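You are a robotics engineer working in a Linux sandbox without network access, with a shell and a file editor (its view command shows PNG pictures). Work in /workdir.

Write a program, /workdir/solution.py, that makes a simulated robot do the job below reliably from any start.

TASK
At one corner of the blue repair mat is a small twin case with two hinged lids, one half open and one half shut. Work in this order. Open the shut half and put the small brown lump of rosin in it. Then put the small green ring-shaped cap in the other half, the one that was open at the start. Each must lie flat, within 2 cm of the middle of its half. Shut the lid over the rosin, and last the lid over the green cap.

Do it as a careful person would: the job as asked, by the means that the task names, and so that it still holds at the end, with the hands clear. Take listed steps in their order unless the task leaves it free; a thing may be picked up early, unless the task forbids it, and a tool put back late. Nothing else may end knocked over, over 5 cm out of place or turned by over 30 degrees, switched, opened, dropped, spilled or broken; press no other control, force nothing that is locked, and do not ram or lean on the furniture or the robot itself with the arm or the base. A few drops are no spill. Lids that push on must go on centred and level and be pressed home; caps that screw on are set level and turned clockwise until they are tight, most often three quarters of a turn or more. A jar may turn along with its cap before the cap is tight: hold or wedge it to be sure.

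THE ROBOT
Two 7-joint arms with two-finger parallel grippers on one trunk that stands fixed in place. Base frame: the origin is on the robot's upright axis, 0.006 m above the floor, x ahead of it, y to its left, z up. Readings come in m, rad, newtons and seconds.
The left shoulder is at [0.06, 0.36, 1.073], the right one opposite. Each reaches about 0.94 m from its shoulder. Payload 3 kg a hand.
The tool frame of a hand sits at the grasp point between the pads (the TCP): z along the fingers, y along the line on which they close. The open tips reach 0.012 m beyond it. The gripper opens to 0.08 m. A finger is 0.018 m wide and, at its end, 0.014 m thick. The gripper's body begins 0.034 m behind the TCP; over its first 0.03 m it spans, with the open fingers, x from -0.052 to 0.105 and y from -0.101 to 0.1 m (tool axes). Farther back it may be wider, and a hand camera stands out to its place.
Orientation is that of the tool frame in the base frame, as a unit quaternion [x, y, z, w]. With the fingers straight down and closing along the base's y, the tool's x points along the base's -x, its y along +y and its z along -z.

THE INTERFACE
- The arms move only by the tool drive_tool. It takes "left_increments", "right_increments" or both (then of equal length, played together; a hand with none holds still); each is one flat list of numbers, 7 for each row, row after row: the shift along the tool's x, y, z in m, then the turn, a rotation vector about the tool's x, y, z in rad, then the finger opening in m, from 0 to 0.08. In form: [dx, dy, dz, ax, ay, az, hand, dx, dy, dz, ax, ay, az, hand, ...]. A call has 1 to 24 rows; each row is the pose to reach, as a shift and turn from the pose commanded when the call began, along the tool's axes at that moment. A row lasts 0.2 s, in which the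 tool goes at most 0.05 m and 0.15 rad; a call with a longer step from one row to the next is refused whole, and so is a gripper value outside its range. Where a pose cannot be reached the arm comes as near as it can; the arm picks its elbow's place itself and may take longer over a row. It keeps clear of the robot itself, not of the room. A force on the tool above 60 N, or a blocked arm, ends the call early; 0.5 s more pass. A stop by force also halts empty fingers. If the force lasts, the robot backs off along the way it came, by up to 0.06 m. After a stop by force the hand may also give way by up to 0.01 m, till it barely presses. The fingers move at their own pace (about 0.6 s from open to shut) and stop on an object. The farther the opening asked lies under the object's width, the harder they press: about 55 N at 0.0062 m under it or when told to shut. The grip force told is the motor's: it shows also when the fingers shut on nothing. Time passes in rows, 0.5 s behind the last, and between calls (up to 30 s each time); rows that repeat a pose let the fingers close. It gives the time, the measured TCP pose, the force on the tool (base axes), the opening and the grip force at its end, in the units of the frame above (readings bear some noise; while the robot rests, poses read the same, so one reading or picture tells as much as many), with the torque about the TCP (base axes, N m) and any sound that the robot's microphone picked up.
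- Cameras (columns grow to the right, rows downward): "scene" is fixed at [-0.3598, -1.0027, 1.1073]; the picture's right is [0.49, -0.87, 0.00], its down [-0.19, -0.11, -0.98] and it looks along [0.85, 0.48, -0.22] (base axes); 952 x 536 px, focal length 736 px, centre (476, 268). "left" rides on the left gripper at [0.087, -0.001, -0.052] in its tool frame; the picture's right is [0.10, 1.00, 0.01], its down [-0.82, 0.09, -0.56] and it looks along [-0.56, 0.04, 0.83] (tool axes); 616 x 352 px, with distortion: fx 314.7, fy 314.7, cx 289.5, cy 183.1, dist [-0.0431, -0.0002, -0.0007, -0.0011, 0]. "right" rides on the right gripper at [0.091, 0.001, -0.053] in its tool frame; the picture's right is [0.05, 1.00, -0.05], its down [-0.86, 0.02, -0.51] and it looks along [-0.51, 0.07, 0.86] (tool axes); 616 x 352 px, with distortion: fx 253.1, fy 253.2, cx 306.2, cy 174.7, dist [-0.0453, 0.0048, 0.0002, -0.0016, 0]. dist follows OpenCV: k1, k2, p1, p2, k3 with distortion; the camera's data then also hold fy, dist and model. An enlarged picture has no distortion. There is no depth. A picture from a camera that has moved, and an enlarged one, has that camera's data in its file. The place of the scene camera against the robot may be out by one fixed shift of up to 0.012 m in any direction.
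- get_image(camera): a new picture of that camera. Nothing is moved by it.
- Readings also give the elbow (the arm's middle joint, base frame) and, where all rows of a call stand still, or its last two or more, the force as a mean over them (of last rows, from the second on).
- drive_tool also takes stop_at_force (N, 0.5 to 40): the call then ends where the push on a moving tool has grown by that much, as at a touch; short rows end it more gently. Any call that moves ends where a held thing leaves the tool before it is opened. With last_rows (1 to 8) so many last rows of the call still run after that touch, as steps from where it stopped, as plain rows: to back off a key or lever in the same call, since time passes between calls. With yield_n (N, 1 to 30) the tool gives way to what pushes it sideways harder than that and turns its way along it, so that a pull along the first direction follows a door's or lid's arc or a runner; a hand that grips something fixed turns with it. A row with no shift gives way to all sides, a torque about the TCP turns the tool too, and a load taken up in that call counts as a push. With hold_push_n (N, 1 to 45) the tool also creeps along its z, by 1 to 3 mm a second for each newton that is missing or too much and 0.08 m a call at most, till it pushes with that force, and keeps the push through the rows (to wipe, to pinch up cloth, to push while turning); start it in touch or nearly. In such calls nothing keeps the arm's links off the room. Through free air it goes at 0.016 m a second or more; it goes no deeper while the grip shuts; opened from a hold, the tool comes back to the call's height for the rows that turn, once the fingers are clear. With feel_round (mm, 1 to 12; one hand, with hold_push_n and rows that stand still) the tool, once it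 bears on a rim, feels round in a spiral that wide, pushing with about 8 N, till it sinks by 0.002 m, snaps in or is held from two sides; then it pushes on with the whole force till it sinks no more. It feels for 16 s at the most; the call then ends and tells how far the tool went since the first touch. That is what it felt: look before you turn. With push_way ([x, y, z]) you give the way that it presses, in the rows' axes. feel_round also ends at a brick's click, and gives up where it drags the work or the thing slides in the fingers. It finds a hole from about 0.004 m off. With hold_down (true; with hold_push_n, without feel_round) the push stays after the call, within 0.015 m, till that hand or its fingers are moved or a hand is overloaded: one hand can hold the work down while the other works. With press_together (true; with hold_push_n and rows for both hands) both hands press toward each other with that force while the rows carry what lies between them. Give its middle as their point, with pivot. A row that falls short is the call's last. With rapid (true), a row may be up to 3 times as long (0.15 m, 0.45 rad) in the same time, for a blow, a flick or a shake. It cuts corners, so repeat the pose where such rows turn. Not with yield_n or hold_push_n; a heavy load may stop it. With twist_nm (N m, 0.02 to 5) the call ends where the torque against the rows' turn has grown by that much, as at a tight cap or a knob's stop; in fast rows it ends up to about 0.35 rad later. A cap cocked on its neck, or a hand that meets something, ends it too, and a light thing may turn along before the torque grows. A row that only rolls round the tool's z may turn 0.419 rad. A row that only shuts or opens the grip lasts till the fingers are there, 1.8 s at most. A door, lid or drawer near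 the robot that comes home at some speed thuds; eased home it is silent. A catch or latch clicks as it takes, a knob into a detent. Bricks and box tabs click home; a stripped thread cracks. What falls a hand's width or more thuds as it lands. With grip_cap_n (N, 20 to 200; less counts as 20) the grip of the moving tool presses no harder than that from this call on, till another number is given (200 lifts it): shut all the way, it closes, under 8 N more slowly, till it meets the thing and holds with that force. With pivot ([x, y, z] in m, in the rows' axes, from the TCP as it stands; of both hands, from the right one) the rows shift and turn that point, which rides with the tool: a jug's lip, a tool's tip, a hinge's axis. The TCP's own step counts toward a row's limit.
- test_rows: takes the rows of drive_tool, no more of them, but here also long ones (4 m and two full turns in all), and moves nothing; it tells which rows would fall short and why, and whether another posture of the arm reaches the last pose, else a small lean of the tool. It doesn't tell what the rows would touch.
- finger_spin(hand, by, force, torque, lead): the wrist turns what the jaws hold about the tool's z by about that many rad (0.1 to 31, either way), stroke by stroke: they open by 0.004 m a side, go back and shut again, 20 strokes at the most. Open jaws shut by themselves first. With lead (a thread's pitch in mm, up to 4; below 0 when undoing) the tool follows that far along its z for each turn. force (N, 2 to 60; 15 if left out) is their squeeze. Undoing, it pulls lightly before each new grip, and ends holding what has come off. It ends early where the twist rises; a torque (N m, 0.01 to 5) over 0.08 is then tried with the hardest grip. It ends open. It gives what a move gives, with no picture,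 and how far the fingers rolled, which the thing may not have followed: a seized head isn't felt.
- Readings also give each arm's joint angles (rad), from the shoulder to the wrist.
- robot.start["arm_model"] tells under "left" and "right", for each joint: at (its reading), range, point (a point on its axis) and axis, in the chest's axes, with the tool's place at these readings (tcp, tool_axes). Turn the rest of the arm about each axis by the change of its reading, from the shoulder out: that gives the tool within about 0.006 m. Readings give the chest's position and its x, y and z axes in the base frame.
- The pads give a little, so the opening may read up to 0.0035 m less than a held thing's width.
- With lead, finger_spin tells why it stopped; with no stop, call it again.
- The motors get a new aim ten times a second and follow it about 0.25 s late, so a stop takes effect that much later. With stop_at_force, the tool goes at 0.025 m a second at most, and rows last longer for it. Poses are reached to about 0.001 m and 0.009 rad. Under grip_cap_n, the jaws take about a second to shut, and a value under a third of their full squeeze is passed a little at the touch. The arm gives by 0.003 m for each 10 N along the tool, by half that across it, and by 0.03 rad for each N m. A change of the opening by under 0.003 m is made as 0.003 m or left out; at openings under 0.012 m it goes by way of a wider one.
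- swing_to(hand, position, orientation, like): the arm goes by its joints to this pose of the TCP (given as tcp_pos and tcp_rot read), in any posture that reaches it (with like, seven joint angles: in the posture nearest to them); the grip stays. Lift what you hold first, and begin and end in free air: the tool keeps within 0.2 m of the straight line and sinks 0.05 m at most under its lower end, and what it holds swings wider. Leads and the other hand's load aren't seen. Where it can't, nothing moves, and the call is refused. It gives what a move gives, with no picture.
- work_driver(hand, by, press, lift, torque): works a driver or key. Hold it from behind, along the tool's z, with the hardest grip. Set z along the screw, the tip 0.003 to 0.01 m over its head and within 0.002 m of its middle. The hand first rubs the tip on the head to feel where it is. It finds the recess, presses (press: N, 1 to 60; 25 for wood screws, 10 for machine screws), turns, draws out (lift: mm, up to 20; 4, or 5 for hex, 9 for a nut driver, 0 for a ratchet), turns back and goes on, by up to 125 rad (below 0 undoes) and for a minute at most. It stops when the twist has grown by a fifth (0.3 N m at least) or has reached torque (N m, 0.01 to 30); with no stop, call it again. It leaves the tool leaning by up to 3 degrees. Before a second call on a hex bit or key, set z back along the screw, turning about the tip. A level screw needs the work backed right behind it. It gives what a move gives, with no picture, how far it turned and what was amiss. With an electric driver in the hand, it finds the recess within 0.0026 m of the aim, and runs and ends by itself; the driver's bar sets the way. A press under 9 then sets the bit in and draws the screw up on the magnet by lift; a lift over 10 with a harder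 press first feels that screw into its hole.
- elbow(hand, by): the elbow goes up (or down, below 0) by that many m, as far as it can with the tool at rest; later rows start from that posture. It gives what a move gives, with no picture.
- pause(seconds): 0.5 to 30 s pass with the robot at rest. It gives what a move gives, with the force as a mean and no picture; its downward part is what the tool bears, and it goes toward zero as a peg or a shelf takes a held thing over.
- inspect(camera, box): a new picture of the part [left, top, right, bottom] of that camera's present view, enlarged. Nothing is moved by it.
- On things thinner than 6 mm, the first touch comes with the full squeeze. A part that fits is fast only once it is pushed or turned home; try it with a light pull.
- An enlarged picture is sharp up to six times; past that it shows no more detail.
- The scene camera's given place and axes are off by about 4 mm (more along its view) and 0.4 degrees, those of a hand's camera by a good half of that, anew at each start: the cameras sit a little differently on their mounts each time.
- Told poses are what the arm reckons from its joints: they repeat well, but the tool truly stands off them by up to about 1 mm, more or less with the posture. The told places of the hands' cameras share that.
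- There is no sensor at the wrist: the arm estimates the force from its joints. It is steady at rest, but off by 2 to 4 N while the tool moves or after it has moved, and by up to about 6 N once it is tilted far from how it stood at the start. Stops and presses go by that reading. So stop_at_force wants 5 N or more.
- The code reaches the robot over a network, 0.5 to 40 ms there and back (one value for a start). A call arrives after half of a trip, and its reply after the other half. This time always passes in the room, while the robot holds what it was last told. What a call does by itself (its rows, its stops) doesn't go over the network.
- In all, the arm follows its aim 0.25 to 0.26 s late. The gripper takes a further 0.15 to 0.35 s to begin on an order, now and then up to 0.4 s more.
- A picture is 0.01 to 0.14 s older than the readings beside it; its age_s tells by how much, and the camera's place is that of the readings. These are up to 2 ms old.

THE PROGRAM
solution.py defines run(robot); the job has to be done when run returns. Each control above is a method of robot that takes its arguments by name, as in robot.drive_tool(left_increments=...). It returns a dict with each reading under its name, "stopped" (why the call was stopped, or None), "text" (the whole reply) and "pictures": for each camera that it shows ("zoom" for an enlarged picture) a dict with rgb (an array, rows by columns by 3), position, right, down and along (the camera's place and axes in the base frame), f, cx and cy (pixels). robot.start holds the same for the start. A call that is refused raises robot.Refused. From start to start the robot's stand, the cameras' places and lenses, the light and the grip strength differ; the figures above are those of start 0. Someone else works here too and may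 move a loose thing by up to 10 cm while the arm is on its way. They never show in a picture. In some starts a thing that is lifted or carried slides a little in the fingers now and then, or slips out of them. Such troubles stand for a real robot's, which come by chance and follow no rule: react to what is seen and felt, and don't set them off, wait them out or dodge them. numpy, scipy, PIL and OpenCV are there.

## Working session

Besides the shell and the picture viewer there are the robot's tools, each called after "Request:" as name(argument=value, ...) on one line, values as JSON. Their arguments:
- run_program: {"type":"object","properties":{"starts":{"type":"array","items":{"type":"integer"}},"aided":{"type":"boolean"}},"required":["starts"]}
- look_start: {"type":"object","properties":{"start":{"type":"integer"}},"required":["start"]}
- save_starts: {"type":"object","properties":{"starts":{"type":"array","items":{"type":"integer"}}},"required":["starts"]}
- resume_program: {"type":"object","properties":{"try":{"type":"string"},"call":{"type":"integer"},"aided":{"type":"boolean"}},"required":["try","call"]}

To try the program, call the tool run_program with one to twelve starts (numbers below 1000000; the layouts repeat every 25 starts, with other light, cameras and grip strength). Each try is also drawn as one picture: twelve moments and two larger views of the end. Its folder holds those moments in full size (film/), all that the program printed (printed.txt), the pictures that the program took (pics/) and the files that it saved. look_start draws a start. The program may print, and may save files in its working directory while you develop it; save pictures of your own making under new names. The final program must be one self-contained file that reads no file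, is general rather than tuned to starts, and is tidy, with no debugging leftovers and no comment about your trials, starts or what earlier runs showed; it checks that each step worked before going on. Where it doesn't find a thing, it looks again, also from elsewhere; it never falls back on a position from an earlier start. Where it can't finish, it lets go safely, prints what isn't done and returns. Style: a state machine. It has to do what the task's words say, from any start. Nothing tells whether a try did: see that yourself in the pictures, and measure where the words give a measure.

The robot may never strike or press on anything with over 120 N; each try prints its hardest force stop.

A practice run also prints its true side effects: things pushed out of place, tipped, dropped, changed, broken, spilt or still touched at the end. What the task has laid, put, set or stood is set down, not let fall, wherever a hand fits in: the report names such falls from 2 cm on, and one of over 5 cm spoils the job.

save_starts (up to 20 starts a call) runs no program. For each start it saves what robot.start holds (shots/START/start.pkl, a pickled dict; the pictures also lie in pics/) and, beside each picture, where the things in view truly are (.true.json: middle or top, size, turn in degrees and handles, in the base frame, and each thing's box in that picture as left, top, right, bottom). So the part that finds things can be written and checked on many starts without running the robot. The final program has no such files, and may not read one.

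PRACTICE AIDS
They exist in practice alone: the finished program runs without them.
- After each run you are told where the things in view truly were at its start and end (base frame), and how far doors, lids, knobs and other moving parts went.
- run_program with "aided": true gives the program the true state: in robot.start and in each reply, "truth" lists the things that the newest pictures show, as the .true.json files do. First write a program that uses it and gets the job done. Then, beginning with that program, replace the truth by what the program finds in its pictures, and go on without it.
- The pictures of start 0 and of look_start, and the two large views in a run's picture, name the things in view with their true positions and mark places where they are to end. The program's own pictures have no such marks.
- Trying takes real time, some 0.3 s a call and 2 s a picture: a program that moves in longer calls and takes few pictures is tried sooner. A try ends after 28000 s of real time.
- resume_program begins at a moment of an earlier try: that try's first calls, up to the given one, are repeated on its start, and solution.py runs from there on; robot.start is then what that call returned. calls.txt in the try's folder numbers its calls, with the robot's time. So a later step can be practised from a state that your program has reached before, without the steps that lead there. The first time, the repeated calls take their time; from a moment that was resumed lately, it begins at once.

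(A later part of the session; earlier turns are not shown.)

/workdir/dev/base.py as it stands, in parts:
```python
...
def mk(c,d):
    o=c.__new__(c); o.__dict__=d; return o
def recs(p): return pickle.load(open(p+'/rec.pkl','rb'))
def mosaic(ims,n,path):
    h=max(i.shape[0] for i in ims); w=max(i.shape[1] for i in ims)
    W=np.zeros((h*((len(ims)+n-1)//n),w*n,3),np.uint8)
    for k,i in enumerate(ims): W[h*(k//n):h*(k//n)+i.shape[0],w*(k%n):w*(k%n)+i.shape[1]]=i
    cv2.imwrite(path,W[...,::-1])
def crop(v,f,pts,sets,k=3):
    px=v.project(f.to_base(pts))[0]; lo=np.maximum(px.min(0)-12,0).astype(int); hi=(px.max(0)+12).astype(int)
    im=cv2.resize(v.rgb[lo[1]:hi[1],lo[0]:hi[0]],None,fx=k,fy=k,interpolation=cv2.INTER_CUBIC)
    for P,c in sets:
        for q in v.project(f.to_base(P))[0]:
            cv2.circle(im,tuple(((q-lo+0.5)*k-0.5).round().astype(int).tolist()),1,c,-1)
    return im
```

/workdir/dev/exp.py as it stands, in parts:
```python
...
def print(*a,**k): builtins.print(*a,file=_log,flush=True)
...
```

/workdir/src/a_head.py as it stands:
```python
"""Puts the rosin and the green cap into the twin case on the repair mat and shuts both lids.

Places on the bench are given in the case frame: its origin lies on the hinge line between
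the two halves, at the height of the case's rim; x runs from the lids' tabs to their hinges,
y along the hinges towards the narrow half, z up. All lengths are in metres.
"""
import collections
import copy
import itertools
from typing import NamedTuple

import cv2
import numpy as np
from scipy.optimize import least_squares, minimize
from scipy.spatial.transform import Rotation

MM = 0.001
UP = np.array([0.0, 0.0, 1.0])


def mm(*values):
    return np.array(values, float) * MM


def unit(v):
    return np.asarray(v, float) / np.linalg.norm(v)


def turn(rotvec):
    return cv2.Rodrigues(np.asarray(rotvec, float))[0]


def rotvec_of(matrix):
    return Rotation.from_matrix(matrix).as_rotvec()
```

```bash
cd /workdir && for s in 5 14 29; do echo == $s; awk '/STATE pry/{n++} n>=1 && n<=2' runs/015_start$s/out.txt | cut -c1-190; done
```

```text
== 5
STATE pry_catch t 18.6
  t21.7 n4 tips [-39.8 -27.    7.6] att [0.3 0.2 3.4] w68.1 g0 F [ 0.  -1.1  1.3] M [0.2 0.1 0. ] q4 1.25 
  t22.5 n1 tips [-39.6 -26.9   1.2] att [-0.2  0.1  4. ] w68.1 g0 F [ 0.7 -0.8  0.6] M [ 0.3  0.1 -0. ] q4 1.25 
  t24.6 n12 tips [-39.8 -26.9  -2.7] att [-0.2  0.1  4. ] w68.1 g0 F [-0.5 -1.   0. ] M [ 0.2  0.1 -0.1] q4 1.25 row 8 (right): touch as 
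  fit (array([ 1.5, -0.2, -0.6]), -0.3) mount [ 2.5  4.3  0.7 12.5 -2.9  0.8] res [0.3 0.3 0.4]
  t26.2 n5 tips [-39.8 -27.   -5.1] att [0.2 0.1 3.9] w61.4 g27 F [-0.5 -1.1  2.8] M [-0.   0.1 -0.1] q4 1.25 
  t26.9 n1 tips [-39.9 -27.   -5.7] att [ 0.2 -0.1  4.3] w61.4 g27 F [0.3 0.1 2.9] M [-0.1  0.1  0.2] q4 1.26 
  t27.6 n1 tips [-39.8 -27.   -6.1] att [ 0.2 -0.1  4.7] w61.4 g27 F [1.7 2.3 1.3] M [-0.6  0.1  0.3] q4 1.26 
  t28.4 n1 tips [-39.8 -27.1  -7. ] att [ 0.2 -0.4  5.4] w61.4 g27 F [1.1 3.6 1. ] M [-0.7 -0.   0.3] q4 1.27 
  t29.9 n1 tips [-39.  -31.3  -6.4] att [-0.2 -0.   7.7] w49.6 g0 F [-0.8 -3.3  2.9] M [ 0.2  0.2 -0. ] q4 1.34 row 1 (right): the held thing left the tool; the commanded 
  t30.8 n1 tips [-39.  -30.2  -8.9] att [-0.3 -0.1  7.7] w71.4 g0 F [-1.9 -0.3 -0.8] M [ 0.2 -0.  -0.1] q4 1.33 
  t31.7 n1 tips [-38.6 -29.9  11.8] att [-0.3 -0.   7.7] w71.4 g0 F [-1.  -2.1  0.8] M [ 0.3 -0.1 -0.1] q4 1.35 
STATE check_opening t 31.7
  t35.8 n18 tips [-41.6 -18.1  75.9] att [100.   -0.1   0.1] w79.9 g0 F [-0.  -1.6 -0.9] M [ 0.3  0.  -0.1] q4 1.15 
  match 0.70 (array([ 0.8,  0.1, -0.6]), -0.2)
  lid wide half 1.0 true -0.0
  lid narrow half 106.0 true 110.0
STATE pry_catch t 35.8
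  t40.6 n17 tips [-40.2 -27.5   7.1] att [0.1 0.3 3.4] w68.1 g0 F [-1.6  1.1 -0.3] M [ 0.  -0.1  0.1] q4 1.25 
  t41.3 n1 tips [-39.5 -27.3   1.3] att [ 0.  -0.2  3.4] w68.1 g0 F [-0.4 -0.1  0.2] M [ 0.1  0.1 -0. ] q4 1.23 
  t44.0 n12 tips [-39.4 -27.   -5.3] att [ 0.  -0.2  3.8] w68.1 g0 F [0.4 0.3 0. ] M [0.2 0.  0. ] q4 1.23 row 11 (right): touch as
  t45.5 n5 tips [-39.7 -26.9  -4.7] att [ 0.4 -0.1  3.8] w61.4 g27 F [-0.6  0.7  3. ] M [ 0.1 -0.1  0.1] q4 1.23 
  t46.3 n1 tips [-39.8 -26.9  -5.4] att [ 0.3 -0.1  4.3] w61.4 g26 F [1.6 1.6 4. ] M [-0.1  0.2  0.2] q4 1.24 
  t47.0 n1 tips [-39.8 -27.   -5.8] att [ 0.3 -0.2  4.6] w61.4 g27 F [2.7 2.4 4.2] M [-0.4  0.2  0.3] q4 1.25 
  t47.7 n1 tips [-39.8 -27.   -6.8] att [ 0.3 -0.4  5.4] w61.4 g27 F [3.2 2.  3.1] M [-0.6  0.2  0.3] q4 1.26 
  t48.4 n1 tips [-39.5 -29.   -6.9] att [0.2 0.1 7.5] w55.5 g14 F [ -4.1 -16.2  10.3] M [-0.1  0.2  0.1] q4 1.31 
  t50.8 n1 tips [-39.1 -32.3  -7.9] att [ 0.1 -0.   7.7] w71.4 g0 F [ 0.4 -0.9 -0.1] M [ 0.3  0.1 -0. ] q4 1.34 
  t51.7 n1 tips [-39.8 -27.    9.9] att [0.1 0.1 7.7] w71.4 g0 F [-0.5 -0.3  0. ] M [ 0.1  0.  -0.1] q4 1.32 
STATE check_opening t 51.7
  t55.8 n18 tips [-40.9 -18.6  75.7] att [99.7 -0.4  0.2] w79.9 g0 F [-1.1 -1.5 -1.2] M [ 0.1 -0.  -0.1] q4 1.13 
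  match 0.70 (array([ 1.3, -0.1, -0.5]), -0.5)
  lid wide half 1.0 true -0.0
  lid narrow half 106.0 true 110.0
== 14
STATE pry_catch t 18.4
  t21.3 n4 tips [-40.6 -27.    7.4] att [ 0.  -0.1  3.5] w68.0 g0 F [ 0.4  0.9 -0.4] M [0.  0.  0.1] q4 1.62 
  t22.0 n1 tips [-39.5 -27.    1.4] att [ 0.  -0.1  3.5] w68.0 g0 F [0.3 0.7 0.6] M [-0.1  0.1  0.2] q4 1.62 
  t24.7 n12 tips [-39.2 -26.7  -5.9] att [-0.  -0.   3.9] w68.0 g0 F [ 0.4  0.1 -0.3] M [0.  0.1 0.2] q4 1.62 row 11 (right): touch as
  fit (array([-0.3,  0.2, -0.9]), 0.4) mount [ 4.1  2.2  1.5 -0.6  3.9 -2.5] res [0.3 0.4 0.4]
  t26.2 n5 tips [-38.9 -26.7  -4.9] att [-0.  -0.1  3.7] w61.3 g21 F [-0.7 -3.6  2.7] M [ 0.9 -0.1  0.2] q4 1.61 
  t26.9 n1 tips [-39.  -27.1  -4.8] att [0.  0.  3.7] w61.6 g21 F [3.9 2.4 2. ] M [-1.   0.1  0.2] q4 1.62 
  t27.6 n1 tips [-39.  -27.2  -5.1] att [0.  0.1 4. ] w61.6 g21 F [ 1.  -1.4  6.1] M [-0.6  0.1 -0.1] q4 1.62 
  t28.4 n1 tips [-38.8 -27.3  -5.8] att [-0.1  0.1  4.6] w61.6 g21 F [2.9 3.1 2.9] M [-0.9 -0.  -0. ] q4 1.63 
  t29.1 n1 tips [-38.9 -27.3  -6.9] att [-0.1 -0.   5.5] w61.6 g21 F [4.4 3.9 4.1] M [-1.1  0.1  0. ] q4 1.64 
  t29.8 n1 tips [-38.8 -30.7  -7.7] att [0.  0.1 8.4] w54.0 g10 F [ 0.5 -9.2  5.6] M [-0.1 -0.1  0.2] q4 1.69 
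  t32.0 n1 tips [-39.2 -31.6  -8.9] att [-0.1 -0.   8.6] w71.0 g0 F [ 0.8 -0.  -0.1] M [0.1 0.1 0.1] q4 1.70 
  t32.7 n1 tips [-40.1 -26.7   8.6] att [-0.1 -0.   8.6] w71.0 g0 F [ 1.   1.1 -1. ] M [0.  0.2 0. ] q4 1.69 
STATE check_opening t 32.7
  t36.9 n18 tips [-37.3 -16.8  73.7] att [99.9 -0.  -0.4] w79.9 g0 F [-1.2 -0.2  0. ] M [-0.1 -0.1  0.1] q4 1.52 
  match 0.73 (array([-0.2,  0.3, -0.9]), 0.3)
  lid wide half 0.0 true -0.0
  lid narrow half 102.5 true 106.1
STATE pry_catch t 36.9
  t41.5 n17 tips [-39.8 -26.6   8.1] att [0.1 0.3 3.6] w68.0 g0 F [0.3 0.7 0.4] M [-0.   0.1 -0. ] q4 1.63 
  t42.2 n1 tips [-40.2 -27.3   0.5] att [ 0.1 -0.3  3.7] w68.0 g0 F [-1.   1.   0.6] M [-0.1 -0.1  0. ] q4 1.62 
  t44.6 n12 tips [-40.  -27.   -5.6] att [ 0.1 -0.2  3.7] w67.8 g0 F [ 0.5  0.5 -0.4] M [-0.   0.1  0.1] q4 1.62 row 10 (right): touch as
  t46.1 n5 tips [-40.  -26.8  -5.2] att [ 0.1 -0.3  3.8] w61.3 g21 F [0.2 1.9 2.7] M [-0.6  0.1 -0.1] q4 1.62 
  t46.8 n1 tips [-40.  -26.8  -5.2] att [ 0.1 -0.3  3.8] w61.3 g21 F [0.1 1.2 2.2] M [-0.2 -0.1  0.1] q4 1.62 
  t47.5 n1 tips [-40.  -26.8  -5.4] att [ 0.1 -0.3  3.9] w61.3 g21 F [0.6 2.2 4.6] M [-0.9  0.   0.3] q4 1.62 
  t48.3 n1 tips [-40.  -26.9  -6.8] att [ 0.  -0.2  5.1] w61.6 g21 F [0.  3.3 3.7] M [-1.  -0.1  0.2] q4 1.63 
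  t49.0 n1 tips [-40.  -26.9  -7.3] att [-0.  -0.2  5.6] w61.6 g21 F [1.8 5.  2.2] M [-1.3 -0.1  0. ] q4 1.64 
  t49.7 n1 tips [-39.9 -30.1  -7.7] att [-0.1 -0.2  8.5] w52.4 g8 F [-3.2 -8.2  7.2] M [-0.1  0.  -0.1] q4 1.69 
  t51.7 n1 tips [-40.1 -30.7  -9. ] att [ 0.  -0.1  8.7] w71.0 g0 F [0.2 1.1 0.8] M [-0.1  0.1 -0.1] q4 1.70 
  t52.4 n1 tips [-40.6 -27.2   8.8] att [ 0.1 -0.1  8.7] w71.0 g0 F [ 0.1  1.4 -0.5] M [-0.1 -0.  -0.2] q4 1.70 
STATE check_opening t 52.4
  t56.5 n18 tips [-37.5 -16.5  73.7] att [100.   -0.3  -0. ] w79.9 g0 F [-0.8  0.2 -0.3] M [ 0.1 -0.1  0. ] q4 1.52 
  match 0.74 (array([ 0. , -0. , -0.9]), 0.1)
  lid wide half 0.0 true -0.0
  lid narrow half 102.5 true 106.2
== 29
STATE pry_catch t 20.6
  t23.7 n4 tips [-39.3 -27.1   7.2] att [-0.1 -0.2  3.1] w68.0 g0 F [-0.6  0.6  0.9] M [0.  0.2 0.2] q4 1.54 
  t24.4 n1 tips [-40.7 -27.    1.8] att [-0.1 -0.1  3.7] w68.0 g0 F [-1.1  0.7  1.9] M [-0.   0.   0.1] q4 1.55 
  t26.6 n12 tips [-40.3 -27.2  -2.8] att [ 0.  -0.1  3.7] w68.0 g0 F [-1.3  0.1  1.2] M [0.1 0.  0.1] q4 1.54 row 9 (left): touch as w
  fit (array([ 0.1,  0.9, -1.4]), 0.1) mount [ 0.5  0.2 -0.8  6.4  2.3 -4.2] res [0.3 0.3 0.4]
  t28.2 n5 tips [-40.1 -27.1  -4.6] att [0.2 0.  3.6] w61.4 g32 F [-0.3  2.5  3. ] M [ 0.  -0.   0.2] q4 1.54 
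  t28.9 n1 tips [-40.1 -27.1  -4.9] att [ 0.2 -0.1  3.8] w61.4 g32 F [-1.5  3.2  4.9] M [-0.4  0.   0.3] q4 1.54 
  t29.7 n1 tips [-40.1 -27.1  -4.9] att [0.2 0.  3.9] w61.4 g32 F [-1.1  3.5  4.7] M [-1.   0.1  0.3] q4 1.54 
  t30.4 n1 tips [-40.2 -27.2  -5.6] att [0.2 0.  4.5] w61.4 g32 F [-1.7  4.9  4.6] M [-1.2  0.1  0.3] q4 1.54 
  t31.1 n1 tips [-40.2 -27.3  -7. ] att [ 0.2 -0.   5.6] w61.4 g32 F [-1.3  4.6  3.7] M [-1.2  0.1  0.1] q4 1.54 
  t32.5 n1 tips [-40.6 -31.1  -6.8] att [-0.   0.   8.7] w48.2 g2 F [-1.4  0.6  1.2] M [0.  0.  0.2] q4 1.53 row 1 (left): the held thing left the tool; the commanded p
  t33.7 n1 tips [-40.7 -30.5  -8.9] att [-0.   0.   8.7] w71.2 g0 F [-1.7  0.6 -0.5] M [0.1 0.  0. ] q4 1.53 
  t34.6 n1 tips [-40.6 -30.8  11.1] att [-0.   0.   8.7] w71.2 g0 F [ 0.7 -0.6  1.2] M [0.1 0.2 0.1] q4 1.54 
STATE check_opening t 34.6
  t38.7 n18 tips [-29.3 -21.   76.3] att [100.    0.1  -0.1] w80.0 g0 F [-1.  -0.4  0.8] M [ 0.1 -0.1  0. ] q4 1.51 
  match 0.64 (array([ 0.3,  0.8, -1.3]), 0.1)
  lid wide half 0.0 true -0.0
  lid narrow half 98.5 true 101.8
STATE pry_catch t 38.7
  t43.4 n17 tips [-39.9 -27.1   7.3] att [-0.  -0.2  3.3] w68.0 g0 F [-0.9  0.9  0.2] M [-0.1  0.1  0.1] q4 1.55 
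  t44.1 n1 tips [-40.  -26.9   1.5] att [-0.2 -0.1  3.9] w68.0 g0 F [-1.6  1.6  1. ] M [-0.1  0.   0.1] q4 1.55 
  t46.7 n12 tips [-39.8 -26.7  -5.5] att [-0.  -0.1  3.9] w68.0 g0 F [-1.6  0.3  0.6] M [ 0.1 -0.   0. ] q4 1.54 row 10 (left): touch as 
  t48.3 n5 tips [-39.8 -26.   -5.2] att [0.2 0.  4. ] w61.4 g32 F [-1.4  1.9  3. ] M [0.2 0.  0.2] q4 1.54 
  t49.0 n1 tips [-39.8 -26.   -5.2] att [0.3 0.  4. ] w61.4 g32 F [-2.5  1.9  4.5] M [-0.2  0.1  0.3] q4 1.54 
  t49.7 n1 tips [-39.8 -26.   -5.4] att [0.3 0.  4.2] w61.4 g32 F [-2.6  2.9  4.8] M [-0.8  0.1  0.3] q4 1.54 
  t50.5 n1 tips [-39.8 -26.   -5.7] att [ 0.3 -0.1  4.5] w61.4 g32 F [-2.9  3.2  4.8] M [-1.2 -0.   0.3] q4 1.54 
  t51.2 n1 tips [-39.8 -26.   -6.8] att [ 0.2 -0.   5.5] w61.4 g32 F [-2.1  3.4  4.1] M [-1.2  0.   0.2] q4 1.54 
  t52.6 n1 tips [-39.7 -29.1  -7.3] att [-0.2  0.2  8.7] w48.4 g0 F [0.4 1.2 0.4] M [-0.   0.2  0.1] q4 1.53 row 1 (left): the held thing left the tool; the commanded p
  t54.2 n1 tips [-39.8 -29.   -9.1] att [-0.2  0.2  8.7] w71.2 g0 F [ 0.1  0.9 -1. ] M [-0.1  0.2  0. ] q4 1.53 
  t54.9 n1 tips [-40.4 -29.1   9.8] att [-0.2  0.1  8.7] w71.2 g0 F [-0.1 -0.2 -1.4] M [0.  0.1 0. ] q4 1.55 
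STATE check_opening t 54.9
  t59.1 n18 tips [-28.3 -20.   78. ] att [100.2   0.3  -0.1] w80.0 g0 F [-0.5  0.4  0.3] M [0.1 0.1 0.1] q4 1.51 
  match 0.62 (array([ 0.7,  0.9, -1.4]), -0.0)
  lid wide half 0.0 true -0.0
  lid narrow half 98.5 true 101.8
```

```bash
cd /workdir && for s in 015_start7 015_start9 015_start11 014_start8; do echo == $s; awk '/STATE pry/{n++} /STATE lift/{n++} n==1' runs/$s/out.txt | cut -c1-190; done
```

```text
== 015_start7
STATE pry_catch t 18.5
  t21.5 n4 tips [-40.  -26.8   7.4] att [ 0.2 -0.   3.4] w68.0 g0 F [0.1 0.1 0. ] M [-0.   0.  -0.2] q4 1.00 
  t22.2 n1 tips [-40.3 -26.6   1.9] att [-0.3  0.   3.4] w68.0 g0 F [ 0.1  0.4 -0.2] M [-0.2  0.  -0.3] q4 1.00 
  t24.3 n12 tips [-40.1 -26.4  -3.1] att [-0.3  0.   3.4] w68.0 g0 F [-1.   0.2  0.4] M [-0.3 -0.  -0.1] q4 0.99 row 8 (right): touch as 
  fit (array([ 0.3, -0.3, -0.8]), -0.1) mount [ 0.8  2.9  1.2 -1.6 -2.9 -2.3] res [0.3 0.4 0.3]
  t25.9 n5 tips [-39.9 -26.5  -4.4] att [ 0.1 -0.   3.4] w61.3 g24 F [-0.3 -0.4  2.9] M [-0.1 -0.   0.1] q4 0.99 
  t26.6 n1 tips [-39.8 -26.6  -4.8] att [ 0.2 -0.1  3.8] w61.3 g24 F [4.5 4.2 1.5] M [-0.4  0.  -0. ] q4 1.00 
  t27.3 n1 tips [-40.  -26.7  -5. ] att [ 0.2 -0.1  4.4] w61.6 g24 F [1.5 2.5 4.4] M [-0.7  0.3  0.1] q4 1.01 
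  t28.0 n1 tips [-40.1 -26.8  -6.4] att [ 0.2 -0.1  5.6] w61.6 g24 F [1.4 2.6 3.1] M [-0.8 -0.   0.2] q4 1.04 
  t28.8 n1 tips [-39.8 -26.9  -6.9] att [ 0.1 -0.2  7.2] w61.9 g24 F [-0.2  0.2  6.1] M [-0.6  0.3  0.2] q4 1.08 
  t29.5 n1 tips [-39.8 -26.9  -7.1] att [ 0.1 -0.1  7.8] w61.9 g24 F [1.5 3.2 3.9] M [-0.7  0.3 -0.1] q4 1.10 
  t31.5 n1 tips [-39.9 -27.   -7.8] att [ 0.1 -0.2  7.6] w71.7 g0 F [ 0.3  1.1 -0.1] M [-0.2  0.2 -0.1] q4 1.09 
  t32.2 n1 tips [-40.3 -27.2   8.9] att [0.1 0.1 8.5] w71.7 g0 F [ 0.   0.6 -1.4] M [-0.1  0.1 -0.1] q4 1.14 
STATE check_opening t 32.2
  t36.4 n18 tips [-41.4 -22.5  74.7] att [99.9 -0.4 -0.2] w79.8 g0 F [-0.2 -0.3  0. ] M [-0. -0. -0.] q4 0.88 
  match 0.67 (array([ 0. ,  0. , -0.5]), -0.1)
  lid wide half 7.0 true 7.4
  lid narrow half 107.0 true 110.0
== 015_start9
STATE pry_catch t 18.3
  t21.5 n4 tips [-39.6 -27.1   6.2] att [-0.2  0.3  3.3] w68.0 g0 F [ 0.1  0.4 -1.5] M [-0.1 -0.  -0.1] q4 1.50 
  t22.2 n1 tips [-39.8 -27.1   3.2] att [-0.2 -0.3  3.4] w68.0 g0 F [ 0.5  1.4 -0.7] M [-0.1  0.  -0.1] q4 1.49 
  t24.9 n12 tips [-39.4 -26.8  -5.5] att [ 0.  -0.3  3.7] w68.0 g0 F [ 0.1  0.  -0.8] M [-0.1 -0.  -0.1] q4 1.49 row 11 (right): touch as
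  fit (array([ 0.1,  0.4, -1.3]), 0.1) mount [ 0.3  2.3  2.6  6.  -2.2 -2.4] res [0.3 0.3 0.4]
  t26.4 n5 tips [-39.4 -26.5  -4.7] att [ 0.  -0.3  3.7] w61.2 g40 F [-0.1 -0.   2.4] M [-0.1  0.  -0. ] q4 1.49 
  t27.1 n1 tips [-39.4 -26.5  -4.7] att [ 0.  -0.3  3.7] w61.2 g40 F [0.9 1.2 1.9] M [-0.4  0.1 -0.1] q4 1.49 
  t27.8 n1 tips [-39.4 -26.4  -4.8] att [ 0.  -0.2  4. ] w61.2 g40 F [1.7 2.6 4. ] M [-1.1  0.3  0. ] q4 1.49 
  t28.6 n1 tips [-39.5 -26.4  -5.1] att [-0.  -0.4  5.2] w61.2 g41 F [0.1 1.9 5.2] M [-0.7  0.3  0. ] q4 1.51 
  t29.3 n1 tips [-39.6 -26.6  -5.5] att [-0.2 -0.3  6.5] w61.6 g40 F [-0.9  1.1  6.2] M [-0.5 -0.  -0.1] q4 1.52 
  t30.6 n1 tips [-39.6 -26.6  -6.2] att [-0.2 -0.3  6.4] w71.4 g0 F [-0.3  0.6  0. ] M [-0.1 -0.  -0.1] q4 1.52 
  t31.5 n1 tips [-39.9 -26.7   9.9] att [-0.2 -0.1  7.4] w71.4 g0 F [ 0.1  0.2 -0.5] M [-0.1 -0.  -0.1] q4 1.55 
STATE check_opening t 31.5
  t35.6 n18 tips [-34.4 -17.8  77.3] att [100.3  -0.1   0.3] w80.2 g0 F [-0.2 -0.4 -0.5] M [-0.1 -0.1 -0. ] q4 1.40 
  match 0.59 (array([ 0.1,  1.2, -1.3]), 0.4)
  lid wide half 9.0 true 9.5
  lid narrow half 99.0 true 102.4
== 015_start11
STATE pry_catch t 18.9
  t21.9 n4 tips [-39.3 -26.4   7.5] att [-0.2  0.   3.3] w68.0 g0 F [-0.9 -0.6  1.2] M [ 0.1 -0.   0.1] q4 1.28 
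  t22.7 n1 tips [-40.1 -27.2   1.6] att [0.2 0.2 3.8] w68.0 g0 F [-0.6 -0.3  0.7] M [-0.  -0.   0.1] q4 1.30 
  t24.7 n12 tips [-40.2 -27.1  -2.3] att [0.3 0.2 3.9] w68.0 g0 F [ 0.4 -0.4  0.3] M [0.  0.1 0.1] q4 1.29 row 7 (right): touch as 
  fit (array([ 0. , -0.7, -1.2]), -0.1) mount [ 0.5 -0.4 -5.3  0.1 -1.5  0.6] res [0.3 0.3 0.4]
  t26.3 n5 tips [-40.3 -26.8  -5.3] att [0.3 0.2 3.9] w61.2 g30 F [-0.9 -0.9  1.8] M [ 0.2 -0.   0.1] q4 1.30 
  t27.0 n1 tips [-40.5 -27.3  -5.3] att [0.3 0.3 4.1] w61.2 g30 F [1.4 2.9 1.9] M [-0.3  0.1  0. ] q4 1.30 
  t27.8 n1 tips [-40.5 -27.3  -5.9] att [0.3 0.3 4.6] w61.5 g30 F [-0.2  1.5  5.4] M [-0.7 -0.   0.1] q4 1.31 
  t28.5 n1 tips [-40.2 -27.4  -6.1] att [0.3 0.1 5.1] w61.5 g30 F [0.9 2.3 3.1] M [-0.7  0.   0. ] q4 1.32 
  t29.2 n1 tips [-40.1 -27.3  -6.5] att [0.2 0.2 7.1] w61.7 g30 F [-1.3 -1.1  4.8] M [-0.2 -0.   0. ] q4 1.35 
  t30.0 n1 tips [-40.1 -27.3  -6.7] att [0.2 0.2 7.9] w61.7 g30 F [-1.1 -0.1  5.9] M [-0.5  0.   0.1] q4 1.37 
  t31.9 n1 tips [-40.1 -27.4  -7.3] att [0.2 0.3 7.4] w71.7 g0 F [-1.  -0.8 -0.3] M [ 0.1 -0.1  0.1] q4 1.36 
  t32.7 n1 tips [-40.6 -27.6   8.7] att [0.2 0.2 8.5] w71.7 g0 F [ 1.  -0.7 -0.5] M [0.1 0.1 0. ] q4 1.39 
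STATE check_opening t 32.7
  t36.8 n18 tips [-40.3 -19.8  74.2] att [100.    0.1   0.1] w79.8 g0 F [ 0.2  1.1 -0.8] M [-0.1 -0.   0. ] q4 1.19 
  match 0.65 (array([ 0.2, -0.9, -1.2]), -0.2)
  lid wide half 10.0 true 10.7
  lid narrow half 100.0 true 105.2
== 014_start8
STATE pry_catch t 19.9
  t22.9 n4 tips [-39.6 -27.4   7.2] att [ 0.  -0.   3.4] w68.0 g0 F [ 1.7 -1.6  0.6] M [0.2 0.2 0. ] q4 1.09 
  t23.6 n1 tips [-40.5 -26.8   2. ] att [0.1 0.1 3.4] w68.0 g0 F [ 1.7 -0.8 -0.1] M [ 0.2  0.1 -0.1] q4 1.10 
  t26.1 n12 tips [-39.9 -27.   -5.2] att [ 0.2 -0.1  3.8] w68.0 g0 F [ 1.7 -1.1 -0.9] M [0.2 0.3 0.1] q4 1.09 row 10 (left): touch as 
  fit (array([-0.2, -0.3, -1.4]), 0.1) mount [-1.5 -0.4 -0.1  2.4 -1.8  0.6] res [0.3 0.3 0.4]
  t27.6 n5 tips [-39.8 -26.6  -4.8] att [0.4 0.1 3.7] w61.0 g60 F [ 1.4 -1.   1.6] M [0.3 0.3 0.3] q4 1.09 
  t28.3 n1 tips [-39.8 -26.6  -4.8] att [0.4 0.1 3.7] w61.0 g60 F [ 2.  -0.3  3.6] M [-0.1  0.6  0.3] q4 1.09 
  t29.0 n1 tips [-39.8 -26.6  -4.8] att [0.4 0.1 3.7] w61.0 g60 F [2.4 0.4 3.2] M [-0.6  0.6  0.4] q4 1.09 
  t29.7 n1 tips [-39.9 -26.6  -4.9] att [ 0.4 -0.1  3.8] w61.0 g59 F [0.9 0.7 2.3] M [-0.8 -0.   0.4] q4 1.09 
  t30.4 n1 tips [-39.3 -27.2  -5.7] att [0.2 0.1 4.4] w61.0 g60 F [2.2 1.  2. ] M [-1.3  0.3  0.1] q4 1.09 
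  t31.1 n1 tips [-39.4 -27.3  -5.7] att [0.2 0.2 4.4] w61.0 g60 F [5.3 2.  2.4] M [-1.9  0.6  0.2] q4 1.09 
  t31.9 n1 tips [-39.5 -27.3  -6.6] att [0.1 0.2 8. ] w61.6 g60 F [3.1 2.3 5.7] M [-1.   0.5 -0.1] q4 1.09 
  t33.2 n1 tips [-39.5 -27.4  -7.6] att [0.1 0.1 8. ] w71.5 g0 F [ 1.3 -0.4 -1. ] M [ 0.1  0.2 -0.1] q4 1.09 
  t34.0 n1 tips [-39.9 -26.9   8. ] att [ 0.2 -0.   9.3] w71.5 g0 F [ 0.  -1.   0.2] M [ 0.1 -0.  -0.2] q4 1.10 
STATE check_opening t 34.0
  t38.2 n18 tips [-29.6 -22.6  79.8] att [99.8 -0.   0.2] w79.9 g0 F [ 0.2 -1.   0.3] M [ 0.2 -0.  -0.1] q4 1.01 
  match 0.65 (array([-0. ,  0.2, -1.6]), 0.0)
  lid wide half 4.5 true 4.6
  lid narrow half 106.5 true 110.0
```

```bash
cd /workdir; ls runs; cat dev/base.py | head -80; cat tr.py | head -40; head -30 runs/015_start14/calls.txt | cut -c1-200
```

```text
002_start1
004_start1
005_start1
006_start1
007_start1
008_start1
009_start4
010_start1
011_start1
012_start0
012_start1
012_start4
012_start6
013_start10
013_start12
013_start3
013_start4
013_start6
013_start8
014_start12
014_start13
014_start2
014_start26
014_start31
014_start8
015_start11
015_start14
015_start29
015_start5
015_start7
015_start9
import pickle,sys,numpy as np,cv2,glob
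SRC=open('/workdir/src/a_head.py').read()+open('/workdir/src/b_vision.py').read()+open('/workdir/src/c_fit.py').read()
SRC=SRC.replace("    return angles[score.argmax()] if","    DBG[:]=[angles,score]\n    return angles[score.argmax()] if")
DBG=[]
exec(SRC)
np.set_printoptions(precision=1,suppress=True,linewidth=200)
def mk(c,d):
    o=c.__new__(c); o.__dict__=d; return o
def recs(p): return pickle.load(open(p+'/rec.pkl','rb'))
def mosaic(ims,n,path):
    h=max(i.shape[0] for i in ims); w=max(i.shape[1] for i in ims)
    W=np.zeros((h*((len(ims)+n-1)//n),w*n,3),np.uint8)
    for k,i in enumerate(ims): W[h*(k//n):h*(k//n)+i.shape[0],w*(k%n):w*(k%n)+i.shape[1]]=i
    cv2.imwrite(path,W[...,::-1])
def crop(v,f,pts,sets,k=3):
    px=v.project(f.to_base(pts))[0]; lo=np.maximum(px.min(0)-12,0).astype(int); hi=(px.max(0)+12).astype(int)
    im=cv2.resize(v.rgb[lo[1]:hi[1],lo[0]:hi[0]],None,fx=k,fy=k,interpolation=cv2.INTER_CUBIC)
    for P,c in sets:
        for q in v.project(f.to_base(P))[0]:
            cv2.circle(im,tuple(((q-lo+0.5)*k-0.5).round().astype(int).tolist()),1,c,-1)
    return im
import json,sys,glob,pickle
def truth(s):
    o={}
    for c in ['scene','right','left']:
        d=json.load(open(f'shots/{s}/pics/000_{c}.true.json'))
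        for t in d['things']: o[t['name']]=t
    return o
if __name__=='__main__':
  for s in sys.argv[1:]:
    o=truth(s); st=pickle.load(open(f'shots/{s}/start.pkl','rb'))
    print('---',s,st['right_tcp_pos'],st['left_tcp_pos'], st['pictures']['scene']['position'], st['pictures']['right']['f'])
    for n,t in o.items():
        if 'lid' in n or 'rosin' in n or 'green' in n or 'mat' in n or n=='alcohol bottle':
            print('  ',{k:v for k,v in t.items() if k not in('box','moves','shut_open')})
    print('  ',[n for n in o if n not in truth(0)])
1 6.0 s drive_tool
2 8.1 s drive_tool
3 9.9 s drive_tool
4 9.9 s inspect
5 13.4 s drive_tool
6 13.5 s inspect
7 18.4 s drive_tool
8 18.4 s inspect
9 21.3 s drive_tool
10 22.0 s drive_tool
11 24.7 s drive_tool
12 26.2 s drive_tool
13 26.9 s drive_tool
14 27.6 s drive_tool
15 28.4 s drive_tool
16 29.1 s drive_tool
17 29.8 s drive_tool
18 32.0 s drive_tool
19 32.7 s drive_tool
20 36.9 s drive_tool
21 36.9 s inspect
22 37.1 s inspect
23 41.5 s drive_tool
24 42.2 s drive_tool
25 44.6 s drive_tool
26 46.1 s drive_tool
27 46.8 s drive_tool
28 47.5 s drive_tool
29 48.3 s drive_tool
30 49.0 s drive_tool
```

```bash
cd /workdir && python3 dev/sm.py runs/01[0-5]_start* 2>&1 | sed 's/survey.*|/|/' ; cat dev/sm.py
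```

```text
010_start1 | M [2.0] g 43 press mat [ 5. -3.]
011_start1 | M [2.2] g 49 press mat [16. -4.]
012_start0 | M [1.3] g 55 press mat [-2.  0.]
012_start1 | M [2.0] g 50 press mat [-1. -2.]
012_start4 | M [1.2] g 66 press mat [0. 0.]
012_start6 | M [1.0] g 64 press mat [-4. -2.]
013_start10 | M [1.0] g 50 press mat [-1. -1.]
013_start12 | M [1.4] g 60 press mat [-1. -2.]
013_start3 | M [1.5] g 58 press mat [-0. -2.]
013_start4 | M [1.3] g 66 press mat [0. 0.]
013_start6 | M [0.7] g 64 press mat [-2. -3.]
013_start8 | M [2.1] g 60 press mat [-2. -1.]
014_start12 | M [1.2] g 60 press 13c 19c mat [0. 0.]
014_start13 | M [1.1] g 40 press 17c 17c mat [-1.  0.]
014_start2 | M [1.4] g 68 press 17c 13c mat [-1.  0.]
014_start26 | M [1.0] g 54 press 0c 1c mat [-1.  0.]
014_start31 | M [1.0] g 62 press 4c 5c mat [-1. -1.]
014_start8 | M [1.9] g 60 press 37c 28c mat [-2. -0.]
015_start11 | M [0.7] g 30 press 10c 17c mat [-1. -2.]
015_start14 | M [1.1, 1.3, 0.9, 1.0, 1.2, 0] g 21 press mat [0. 3.]
015_start29 | M [1.2, 1.2, 1.2, 1.3, 1.4, 0] g 32 press mat [-4. 17.]
015_start5 | M [0.7, 0.6, 0.6, 0.6, 0.4, 0] g 27 press mat [-0.  9.]
015_start7 | M [0.8] g 24 press 1c 1c mat [ 1. -1.]
015_start9 | M [1.1] g 40 press 9c 14c mat [-0.  1.]
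import sys,re,pickle,numpy as np
np.set_printoptions(precision=0,suppress=True)
for p in sys.argv[1:]:
    L=open(p+'/out.txt').read().split('\n'); out=[]; st=None; M=[]; F=[]
    for l in L:
        if l.startswith('STATE'):
            st=l.split()[1]
            if st=='pry_catch': M.append(0)
            if st=='press_lid_home': F.append([0,''])
            if st not in('find_bench','choose_arm','check_opening','check_item','next_item','check_shutting','measure_item'): out.append(st.split('_')[0][:6])
        m=re.search(r'g(\d+) F \[(.*?)\] M \[(.*?)\]',l)
        if m and st=='pry_catch' and int(m[1])>20: M[-1]=max(M[-1],-float(m[3].split()[0])); g=m[1]
        if m and st=='press_lid_home':
            F[-1][0]=max(F[-1][0],round(float(m[2].split()[2])))
            if 'click' in l: F[-1][1]='c'
        m=re.match(r'  lid (\w+) half (\S+) true (\S+)',l)
        if m and m[3]!='None' and (m[2]=='None' or abs(float(m[2])-float(m[3]))>6 or float(m[3])<15): out.append('<%s %s/%s>'%(m[1][0],m[2],m[3]))
        if 'heard' in l and 'click' not in l: out.append(l[l.index('heard'):])
        if 'Traceback' in l: out.append('CRASH')
    R=[r for r in pickle.load(open(p+'/rec.pkl','rb')) if r[0]=='match' and 'right screw box lid' in r[5]]
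    sh=(np.array(R[-1][5]['right screw box lid']['pivot'])-R[0][5]['right screw box lid']['pivot'])@R[0][2]['axes']*1000 if R else ''
    print(p[5:],' '.join(out),'| M',M,'g',M and g,'press',*['%d%s'%tuple(f) for f in F],'mat',sh[:2])
```

```bash
cd /workdir && cat > solution.py <<'E'
def run(robot):
    print(robot.start['right_gripper_width'], robot.start['right_grip_force'])
    for w in (0.045, 0.035, 0.02, 0.0):
        r = robot.drive_tool(right_increments=[0,0,0,0,0,0,w]*3)
        print(w, r['right_gripper_width'], r['right_grip_force'], r['stopped'])
    r = robot.drive_tool(right_increments=[0,0,0,0,0,0,0.07]*3)
    r = robot.drive_tool(right_increments=[0,0,0,0,0,0,0.0]*6)
    print('again', r['right_gripper_width'], r['right_grip_force'], r['stopped'])
    print(r['text'])
E
```

```text
(no output)
```

Request:
resume_program(try="015_start14", call=12, aided=true)

```text
start 14: the program ran to its end; ended at 35 s after 6 calls; force stops 0; side effects: mat is still touched; mat lid right is still touched; picture: runs/016_start14/film.png
truly, at the start (base frame, m): right screw box lid middle [0.767, -0.296, 0.791], turned to -0.0 degrees (shut 0.0, open 110.0); rosin lump middle [0.645, -0.25, 0.787], turned -134.0 degrees; silicone repair mat middle [0.585, -0.305, 0.786], turned -133.0 degrees; green tube cap middle [0.592, -0.205, 0.786], turned 35.0 degrees; left screw box lid middle [0.825, -0.277, 0.813], turned to 106.1 degrees (shut 0.0, open 110.0); nozzle cap middle [0.603, -0.559, 0.898], turned 178.0 degrees; green screwdriver middle [0.406, -0.424, 0.788], turned 161.0 degrees; bamboo toothbrush middle [0.409, -0.413, 0.791], turned -16.0 degrees; yellow-capped screwdriver middle [0.374, -0.383, 0.788], turned 158.0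 degrees; laptop's Ctrl key middle [0.568, -0.588, 0.854], slid to -0.0 (shut 0.0, open 0.002); front camera module middle [0.502, -0.48, 0.786], turned -84.0 degrees; laptop's Fn key middle [0.553, -0.603, 0.854], slid to -0.0 (shut 0.0, open 0.002); long paper cutting middle [0.376, -0.499, 0.783], its own corners [[0.373, -0.46, 0.781], [0.358, -0.534, 0.784], [0.37, -0.532, 0.784], [0.391, -0.475, 0.781]], 100% lying open; old phone battery middle [0.459, -0.326, 0.789], turned -137.0 degrees; laptop's Home key middle [0.539, -0.618, 0.854], slid to -0.0 (shut 0.0, open 0.002); SIM card middle [0.509, -0.496, 0.784], turned -112.0 degrees
truly, at the end (base frame, m): right screw box lid middle [0.767, -0.296, 0.791], turned to 0.0 degrees (shut 0.0, open 110.0); rosin lump middle [0.645, -0.25, 0.787], turned -134.0 degrees; silicone repair mat middle [0.585, -0.306, 0.786], turned -133.0 degrees; green tube cap middle [0.592, -0.205, 0.786], turned 35.0 degrees; left screw box lid middle [0.825, -0.277, 0.813], turned to 106.1 degrees (shut 0.0, open 110.0); spare logic board middle [0.728, -0.275, 0.785], turned -131.0 degrees; camera module middle [0.74, -0.255, 0.786], turned 56.0 degrees; spare charging board middle [0.764, -0.234, 0.786], turned -156.0 degrees; board cover plate middle [0.774, -0.21, 0.788], turned -140.0 degrees; phone back cover middle [0.673, -0.181, 0.788], turned -133.0 degrees; SIM tray middle [0.673, -0.16, 0.786], turned -145.0 degrees; alcohol bottle middle [0.737, -0.107, 0.871], turned -41.0 degrees; left desk drawer middle [0.591, -0.355, 0.683], slid to 0.0 (shut 0.0, open 0.31); alcohol bottle cap middle [0.737, -0.107, 0.96], turned -41.0 degrees; toothpick middle [0.574, -0.483, 0.785], turned -48.0 degrees; solder wire coil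 middle [0.579, -0.503, 0.786], turned -134.0 degrees
truly, parts that move: right screw box lid turns from 0 (shut) to 110 (open) degrees: -0 at the start, -0 to -0 on the way, 0 at the end; left screw box lid turns from 0 (shut) to 110 (open) degrees: 106.1 at the start, 106.1 to 106.1 on the way, 106.1 at the end; laptop's Ctrl key slides from 0 (shut) to 2 (open) mm: -0 at the start, -0 to -0 on the way, -0 at the end; laptop's Fn key slides from 0 (shut) to 2 (open) mm: -0 at the start, -0 to -0 on the way, -0 at the end; laptop's Home key slides from 0 (shut) to 2 (open) mm: -0 at the start, -0 to -0 on the way, -0 at the end; left desk drawer slides from 0 (shut) to 310 (open) mm: 0 at the start, 0 to 0 on the way, 0 at the end
0.0613 20.6
0.045 0.0613 21.3 None
0.035 0.0613 20.9 None
0.02 0.0613 21.4 None
0.0 0.0613 20.7 None
again 0.0613 21.3 None
t: 34.7
left_tcp_pos: [0.4078, 0.1432, 1.0789]
left_tcp_rot: [-0.001, 1.0, 0.0, -0.001]
left_ft_force: [0.3, 0.1, -1.7]
left_mean force: [0.32, 0.09, -1.68]
left_ft_torque: [-0.04, 0.06, 0.04]
left_gripper_width: 0.0799
left_grip_force: 0.1
left_joint angles: [0.541, -0.426, 0.014, 2.489, 0.007, 1.08, 0.553]
left_elbow: [0.0119, 0.3871, 1.3949]
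right_tcp_pos: [0.7546, -0.2861, 0.8004]
right_tcp_rot: [0.362, 0.932, 0.027, 0.01]
right_ft_force: [-0.3, 1.2, 1.1]
right_mean force: [0.13, 1.31, 0.06]
right_ft_torque: [-0.22, 0.37, 0.1]
right_gripper_width: 0.0613
right_grip_force: 21.3
right_joint angles: [0.063, 0.799, 0.044, 1.613, 0.014, 0.688, 0.824]
right_elbow: [0.343, -0.3391, 1.234]
right joints allow a turn about the tool's z of: [1.571, -5.061]
chest position: [0.0001, 0.0001, 1.0729]
chest axes: [[1.0, 0.0, 0.0], [0.0, 1.0, 0.0], [0.0, 0.0, 1.0]]
```

```bash
cd /workdir && ls runs/015_start14/pics | head -20; ls runs/016_start14 runs/016_start14/film; python3 - <<'E'
import sys; sys.path.insert(0,'dev')
from base import *
R=[r for r in recs('runs/015_start14') if r[0]=='match'][:3]
ims=[]
for r in R:
    v=mk(View,r[1]); f=mk(Frame,r[2])
    ims.append(crop(v,f,np.array(list(itertools.product((-.09,.004),(-.064,.02),(0,)))),[],k=2))
mosaic(ims,2,'m1.png')
E
```

```text
000_left.json
000_left.png
000_right.json
000_right.png
000_scene.json
000_scene.png
005_zoom.json
005_zoom.png
008_zoom.json
008_zoom.png
010_zoom.json
010_zoom.png
026_zoom.json
026_zoom.png
027_zoom.json
027_zoom.png
044_zoom.json
044_zoom.png
045_zoom.json
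045_zoom.png
runs/016_start14:
calls.txt
film
film.png
printed.txt
solution.py

runs/016_start14/film:
00_0s.png
01_6s.png
02_6s.png
03_13s.png
04_13s.png
05_21s.png
06_21s.png
07_27s.png
08_27s.png
09_33s.png
10_33s.png
11_35s.png
```

View /workdir/m1.png

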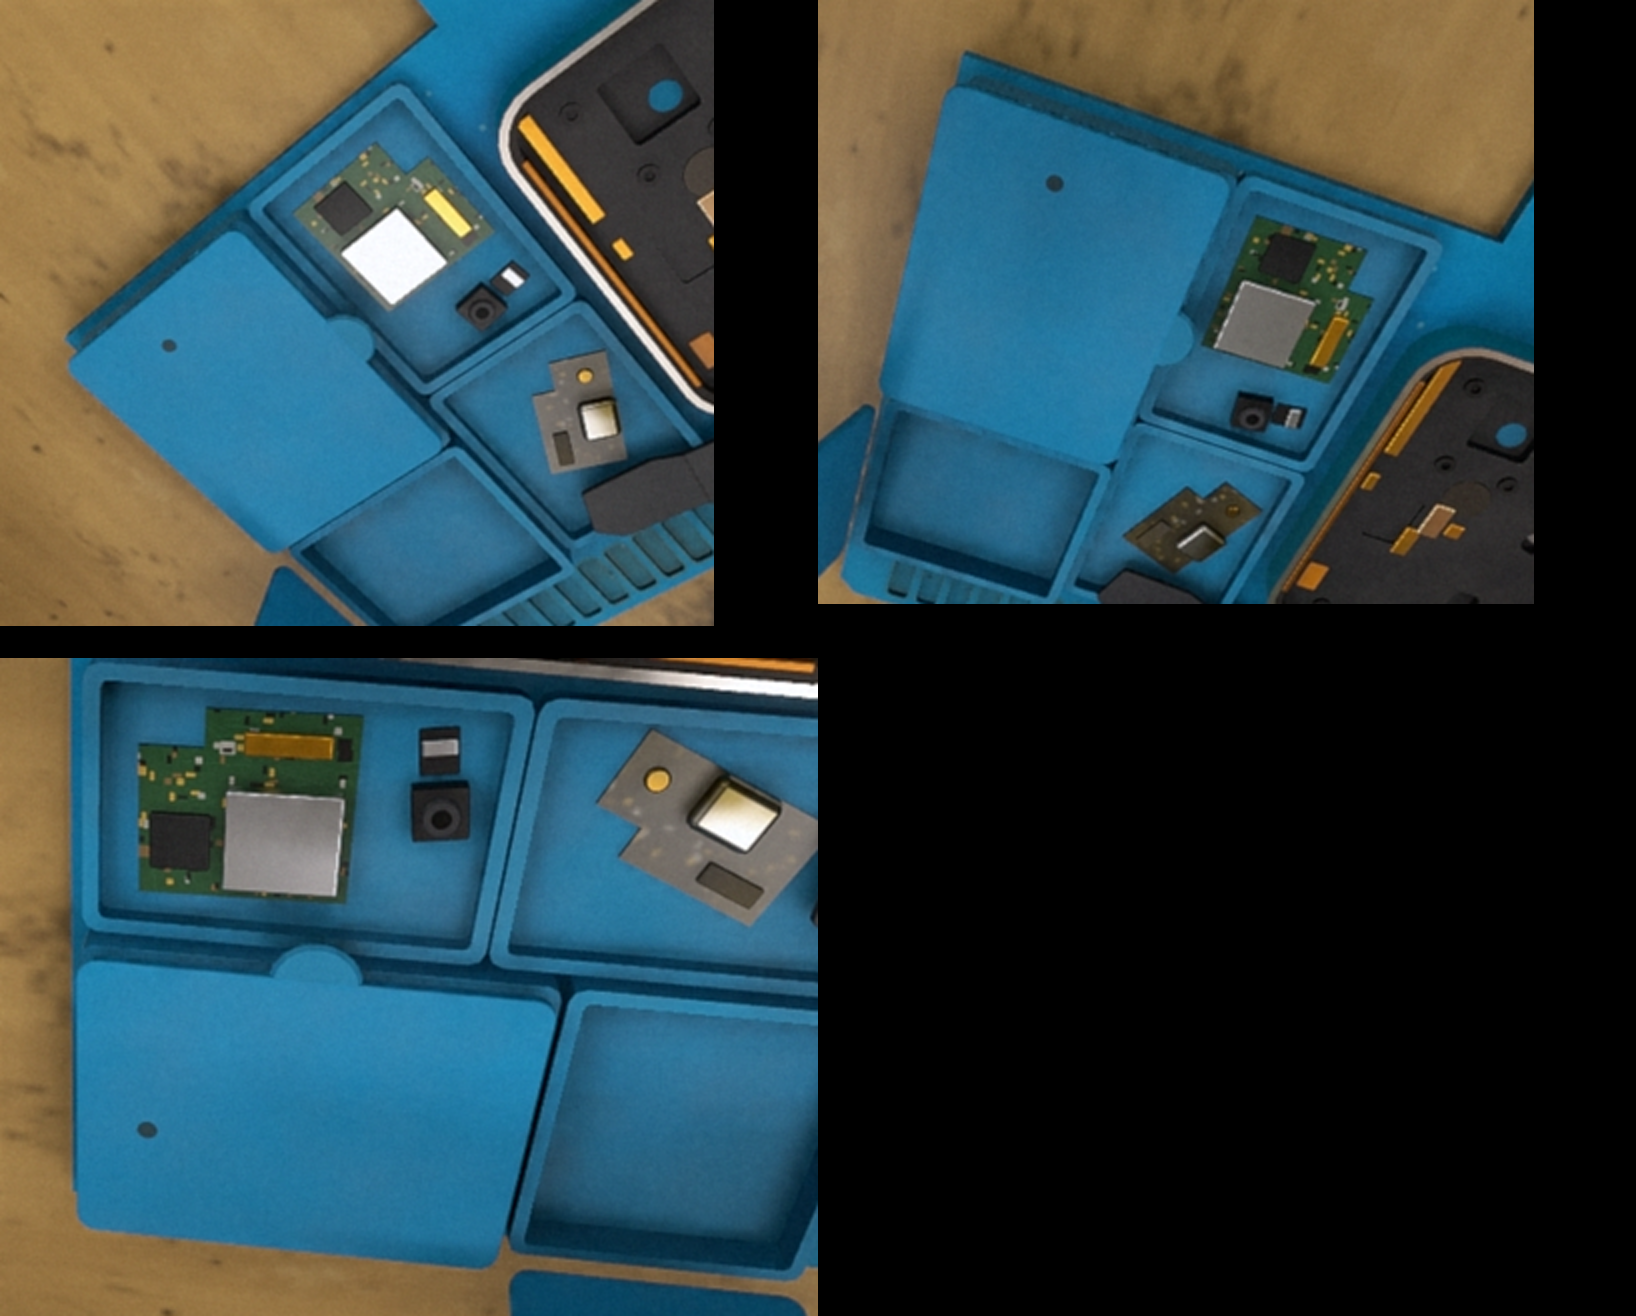

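```bash
cd /workdir && python3 - <<'E'
import sys; sys.path.insert(0,'dev')
from base import *
ims=[]
for p in ['runs/015_start14/pics/000_right.png','runs/015_start14/pics/000_left.png']:
    im=cv2.imread(p)[...,::-1]; ims.append(cv2.resize(im,None,fx=2,fy=2,interpolation=cv2.INTER_CUBIC))
mosaic(ims,1,'m1.png')
im=cv2.imread('runs/016_start14/film/11_35s.png'); print(im.shape)
E
ls runs/002_start1 runs/004_start1 runs/005_start1 runs/006_start1 runs/007_start1 runs/008_start1 runs/009_start4; for r in 002 004 005 006 007 008; do echo == $r; head -c 900 runs/${r}_start1/printed.txt; done
```

```text
(400, 640, 3)
runs/002_start1:
calls.txt
film
film.png
log.pkl
pics
printed.txt
solution.py

runs/004_start1:
calls.txt
film
film.png
log.pkl
pics
printed.txt
solution.py

runs/005_start1:
calls.txt
film
film.png
log.pkl
out.txt
pics
printed.txt
solution.py

runs/006_start1:
calls.txt
film
film.png
log.pkl
out.txt
pics
printed.txt
solution.py

runs/007_start1:
calls.txt
film
film.png
log.pkl
out.txt
pics
printed.txt
solution.py

runs/008_start1:
calls.txt
data.pkl
film
film.png
log.pkl
out.txt
pics
printed.txt
solution.py

runs/009_start4:
calls.txt
film
film.png
log.pkl
out.txt
pics
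printed.txt
solution.py
== 002
{'name': 'right screw box lid', 'centre': [0.639, 0.094, 0.794], 'handles': [[0.612, 0.092, 0.795]], 'moves': 'turns', 'axis': [-0.1, 0.99, 0.0], 'pivot': [0.662, 0.097, 0.794], 'now': -0.0, 'shut_open': [0.0, 110.0]} {'name': 'rosin lump', 'centre': [0.524, 0.034, 0.791], 'size': [0.018, 0.014, 0.006], 'yaw': -86.0, 'tilt': 0, 'foot_top_z': [0.787, 0.794]}
scene 4.62 times; it has an f, cx and cy of its own {'position': array([1.2496, 0.0045, 1.1307]), 'right': array([-0.0941,  0.9956,  0.    ]), 'down': array([ 0.2658,  0.0251, -0.9637]), 'along': array([-0.9594, -0.0907, -0.267 ]), 'f': 3402.3, 'cx': -404.2, 'cy': -563.7, 'age_s': 0.032, 'rgb': (536, 952, 3)}
t 1.6 err mm [-0.0831 -0.1788  1.1   ] rot [-0.0059 -0.0023  0.0013] f [ 0.1 -1.5  0.4] w 0.08 0.0 q [ 0.517  0.492  0.166  1.452 -0.091  1.208  0.595]
t: 1.6
left_tcp_pos: [0.2866, 0.1733, 1.0896]
left_tcp_rot: [0.0, 1.0, 0.0, 0== 004
t 2.1 err mm [-0.6109 -0.4172 -0.8   ] rot [-0.002  -0.0001  0.0033] f [-0.1  0.5  0. ] w 0.0302 0.0 q [ 0.557  0.672  0.159  1.426 -0.115  1.054  0.635]
t 3.4 err mm [-0.0653  0.2783 -0.    ] rot [-0.002  -0.0001  0.0033] f [-0.7 -0.2  0.6] w 0.0302 0.1 q [ 0.569  0.894  0.134  1.389 -0.138  0.867  0.639]
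STOP stopped in row 11 (right hand): the force on the tool changed by as much as was asked; the commanded pose now lies on the row's line, as far along as the tool got
t 6.2 err mm [-0.1653  0.1783  6.    ] rot [-0.002  -0.0001  0.0033] f [-0.1  0.4  1.5] w 0.0302 0.1 q [ 0.569  0.904  0.133  1.388 -0.14   0.859  0.639]
    [-30.1466 -26.806   14.    ] ["stopped in row 11 (right hand): the force on the tool changed by as much as was asked; the commanded pose now lies on the row's line, as far along as the tool got"]
== lidtop tcp [-30.1466 -26.806   14.    ] [(-0.0, [0.639, 0.094, 0.79== 005
== 006
== 007
== 008
```

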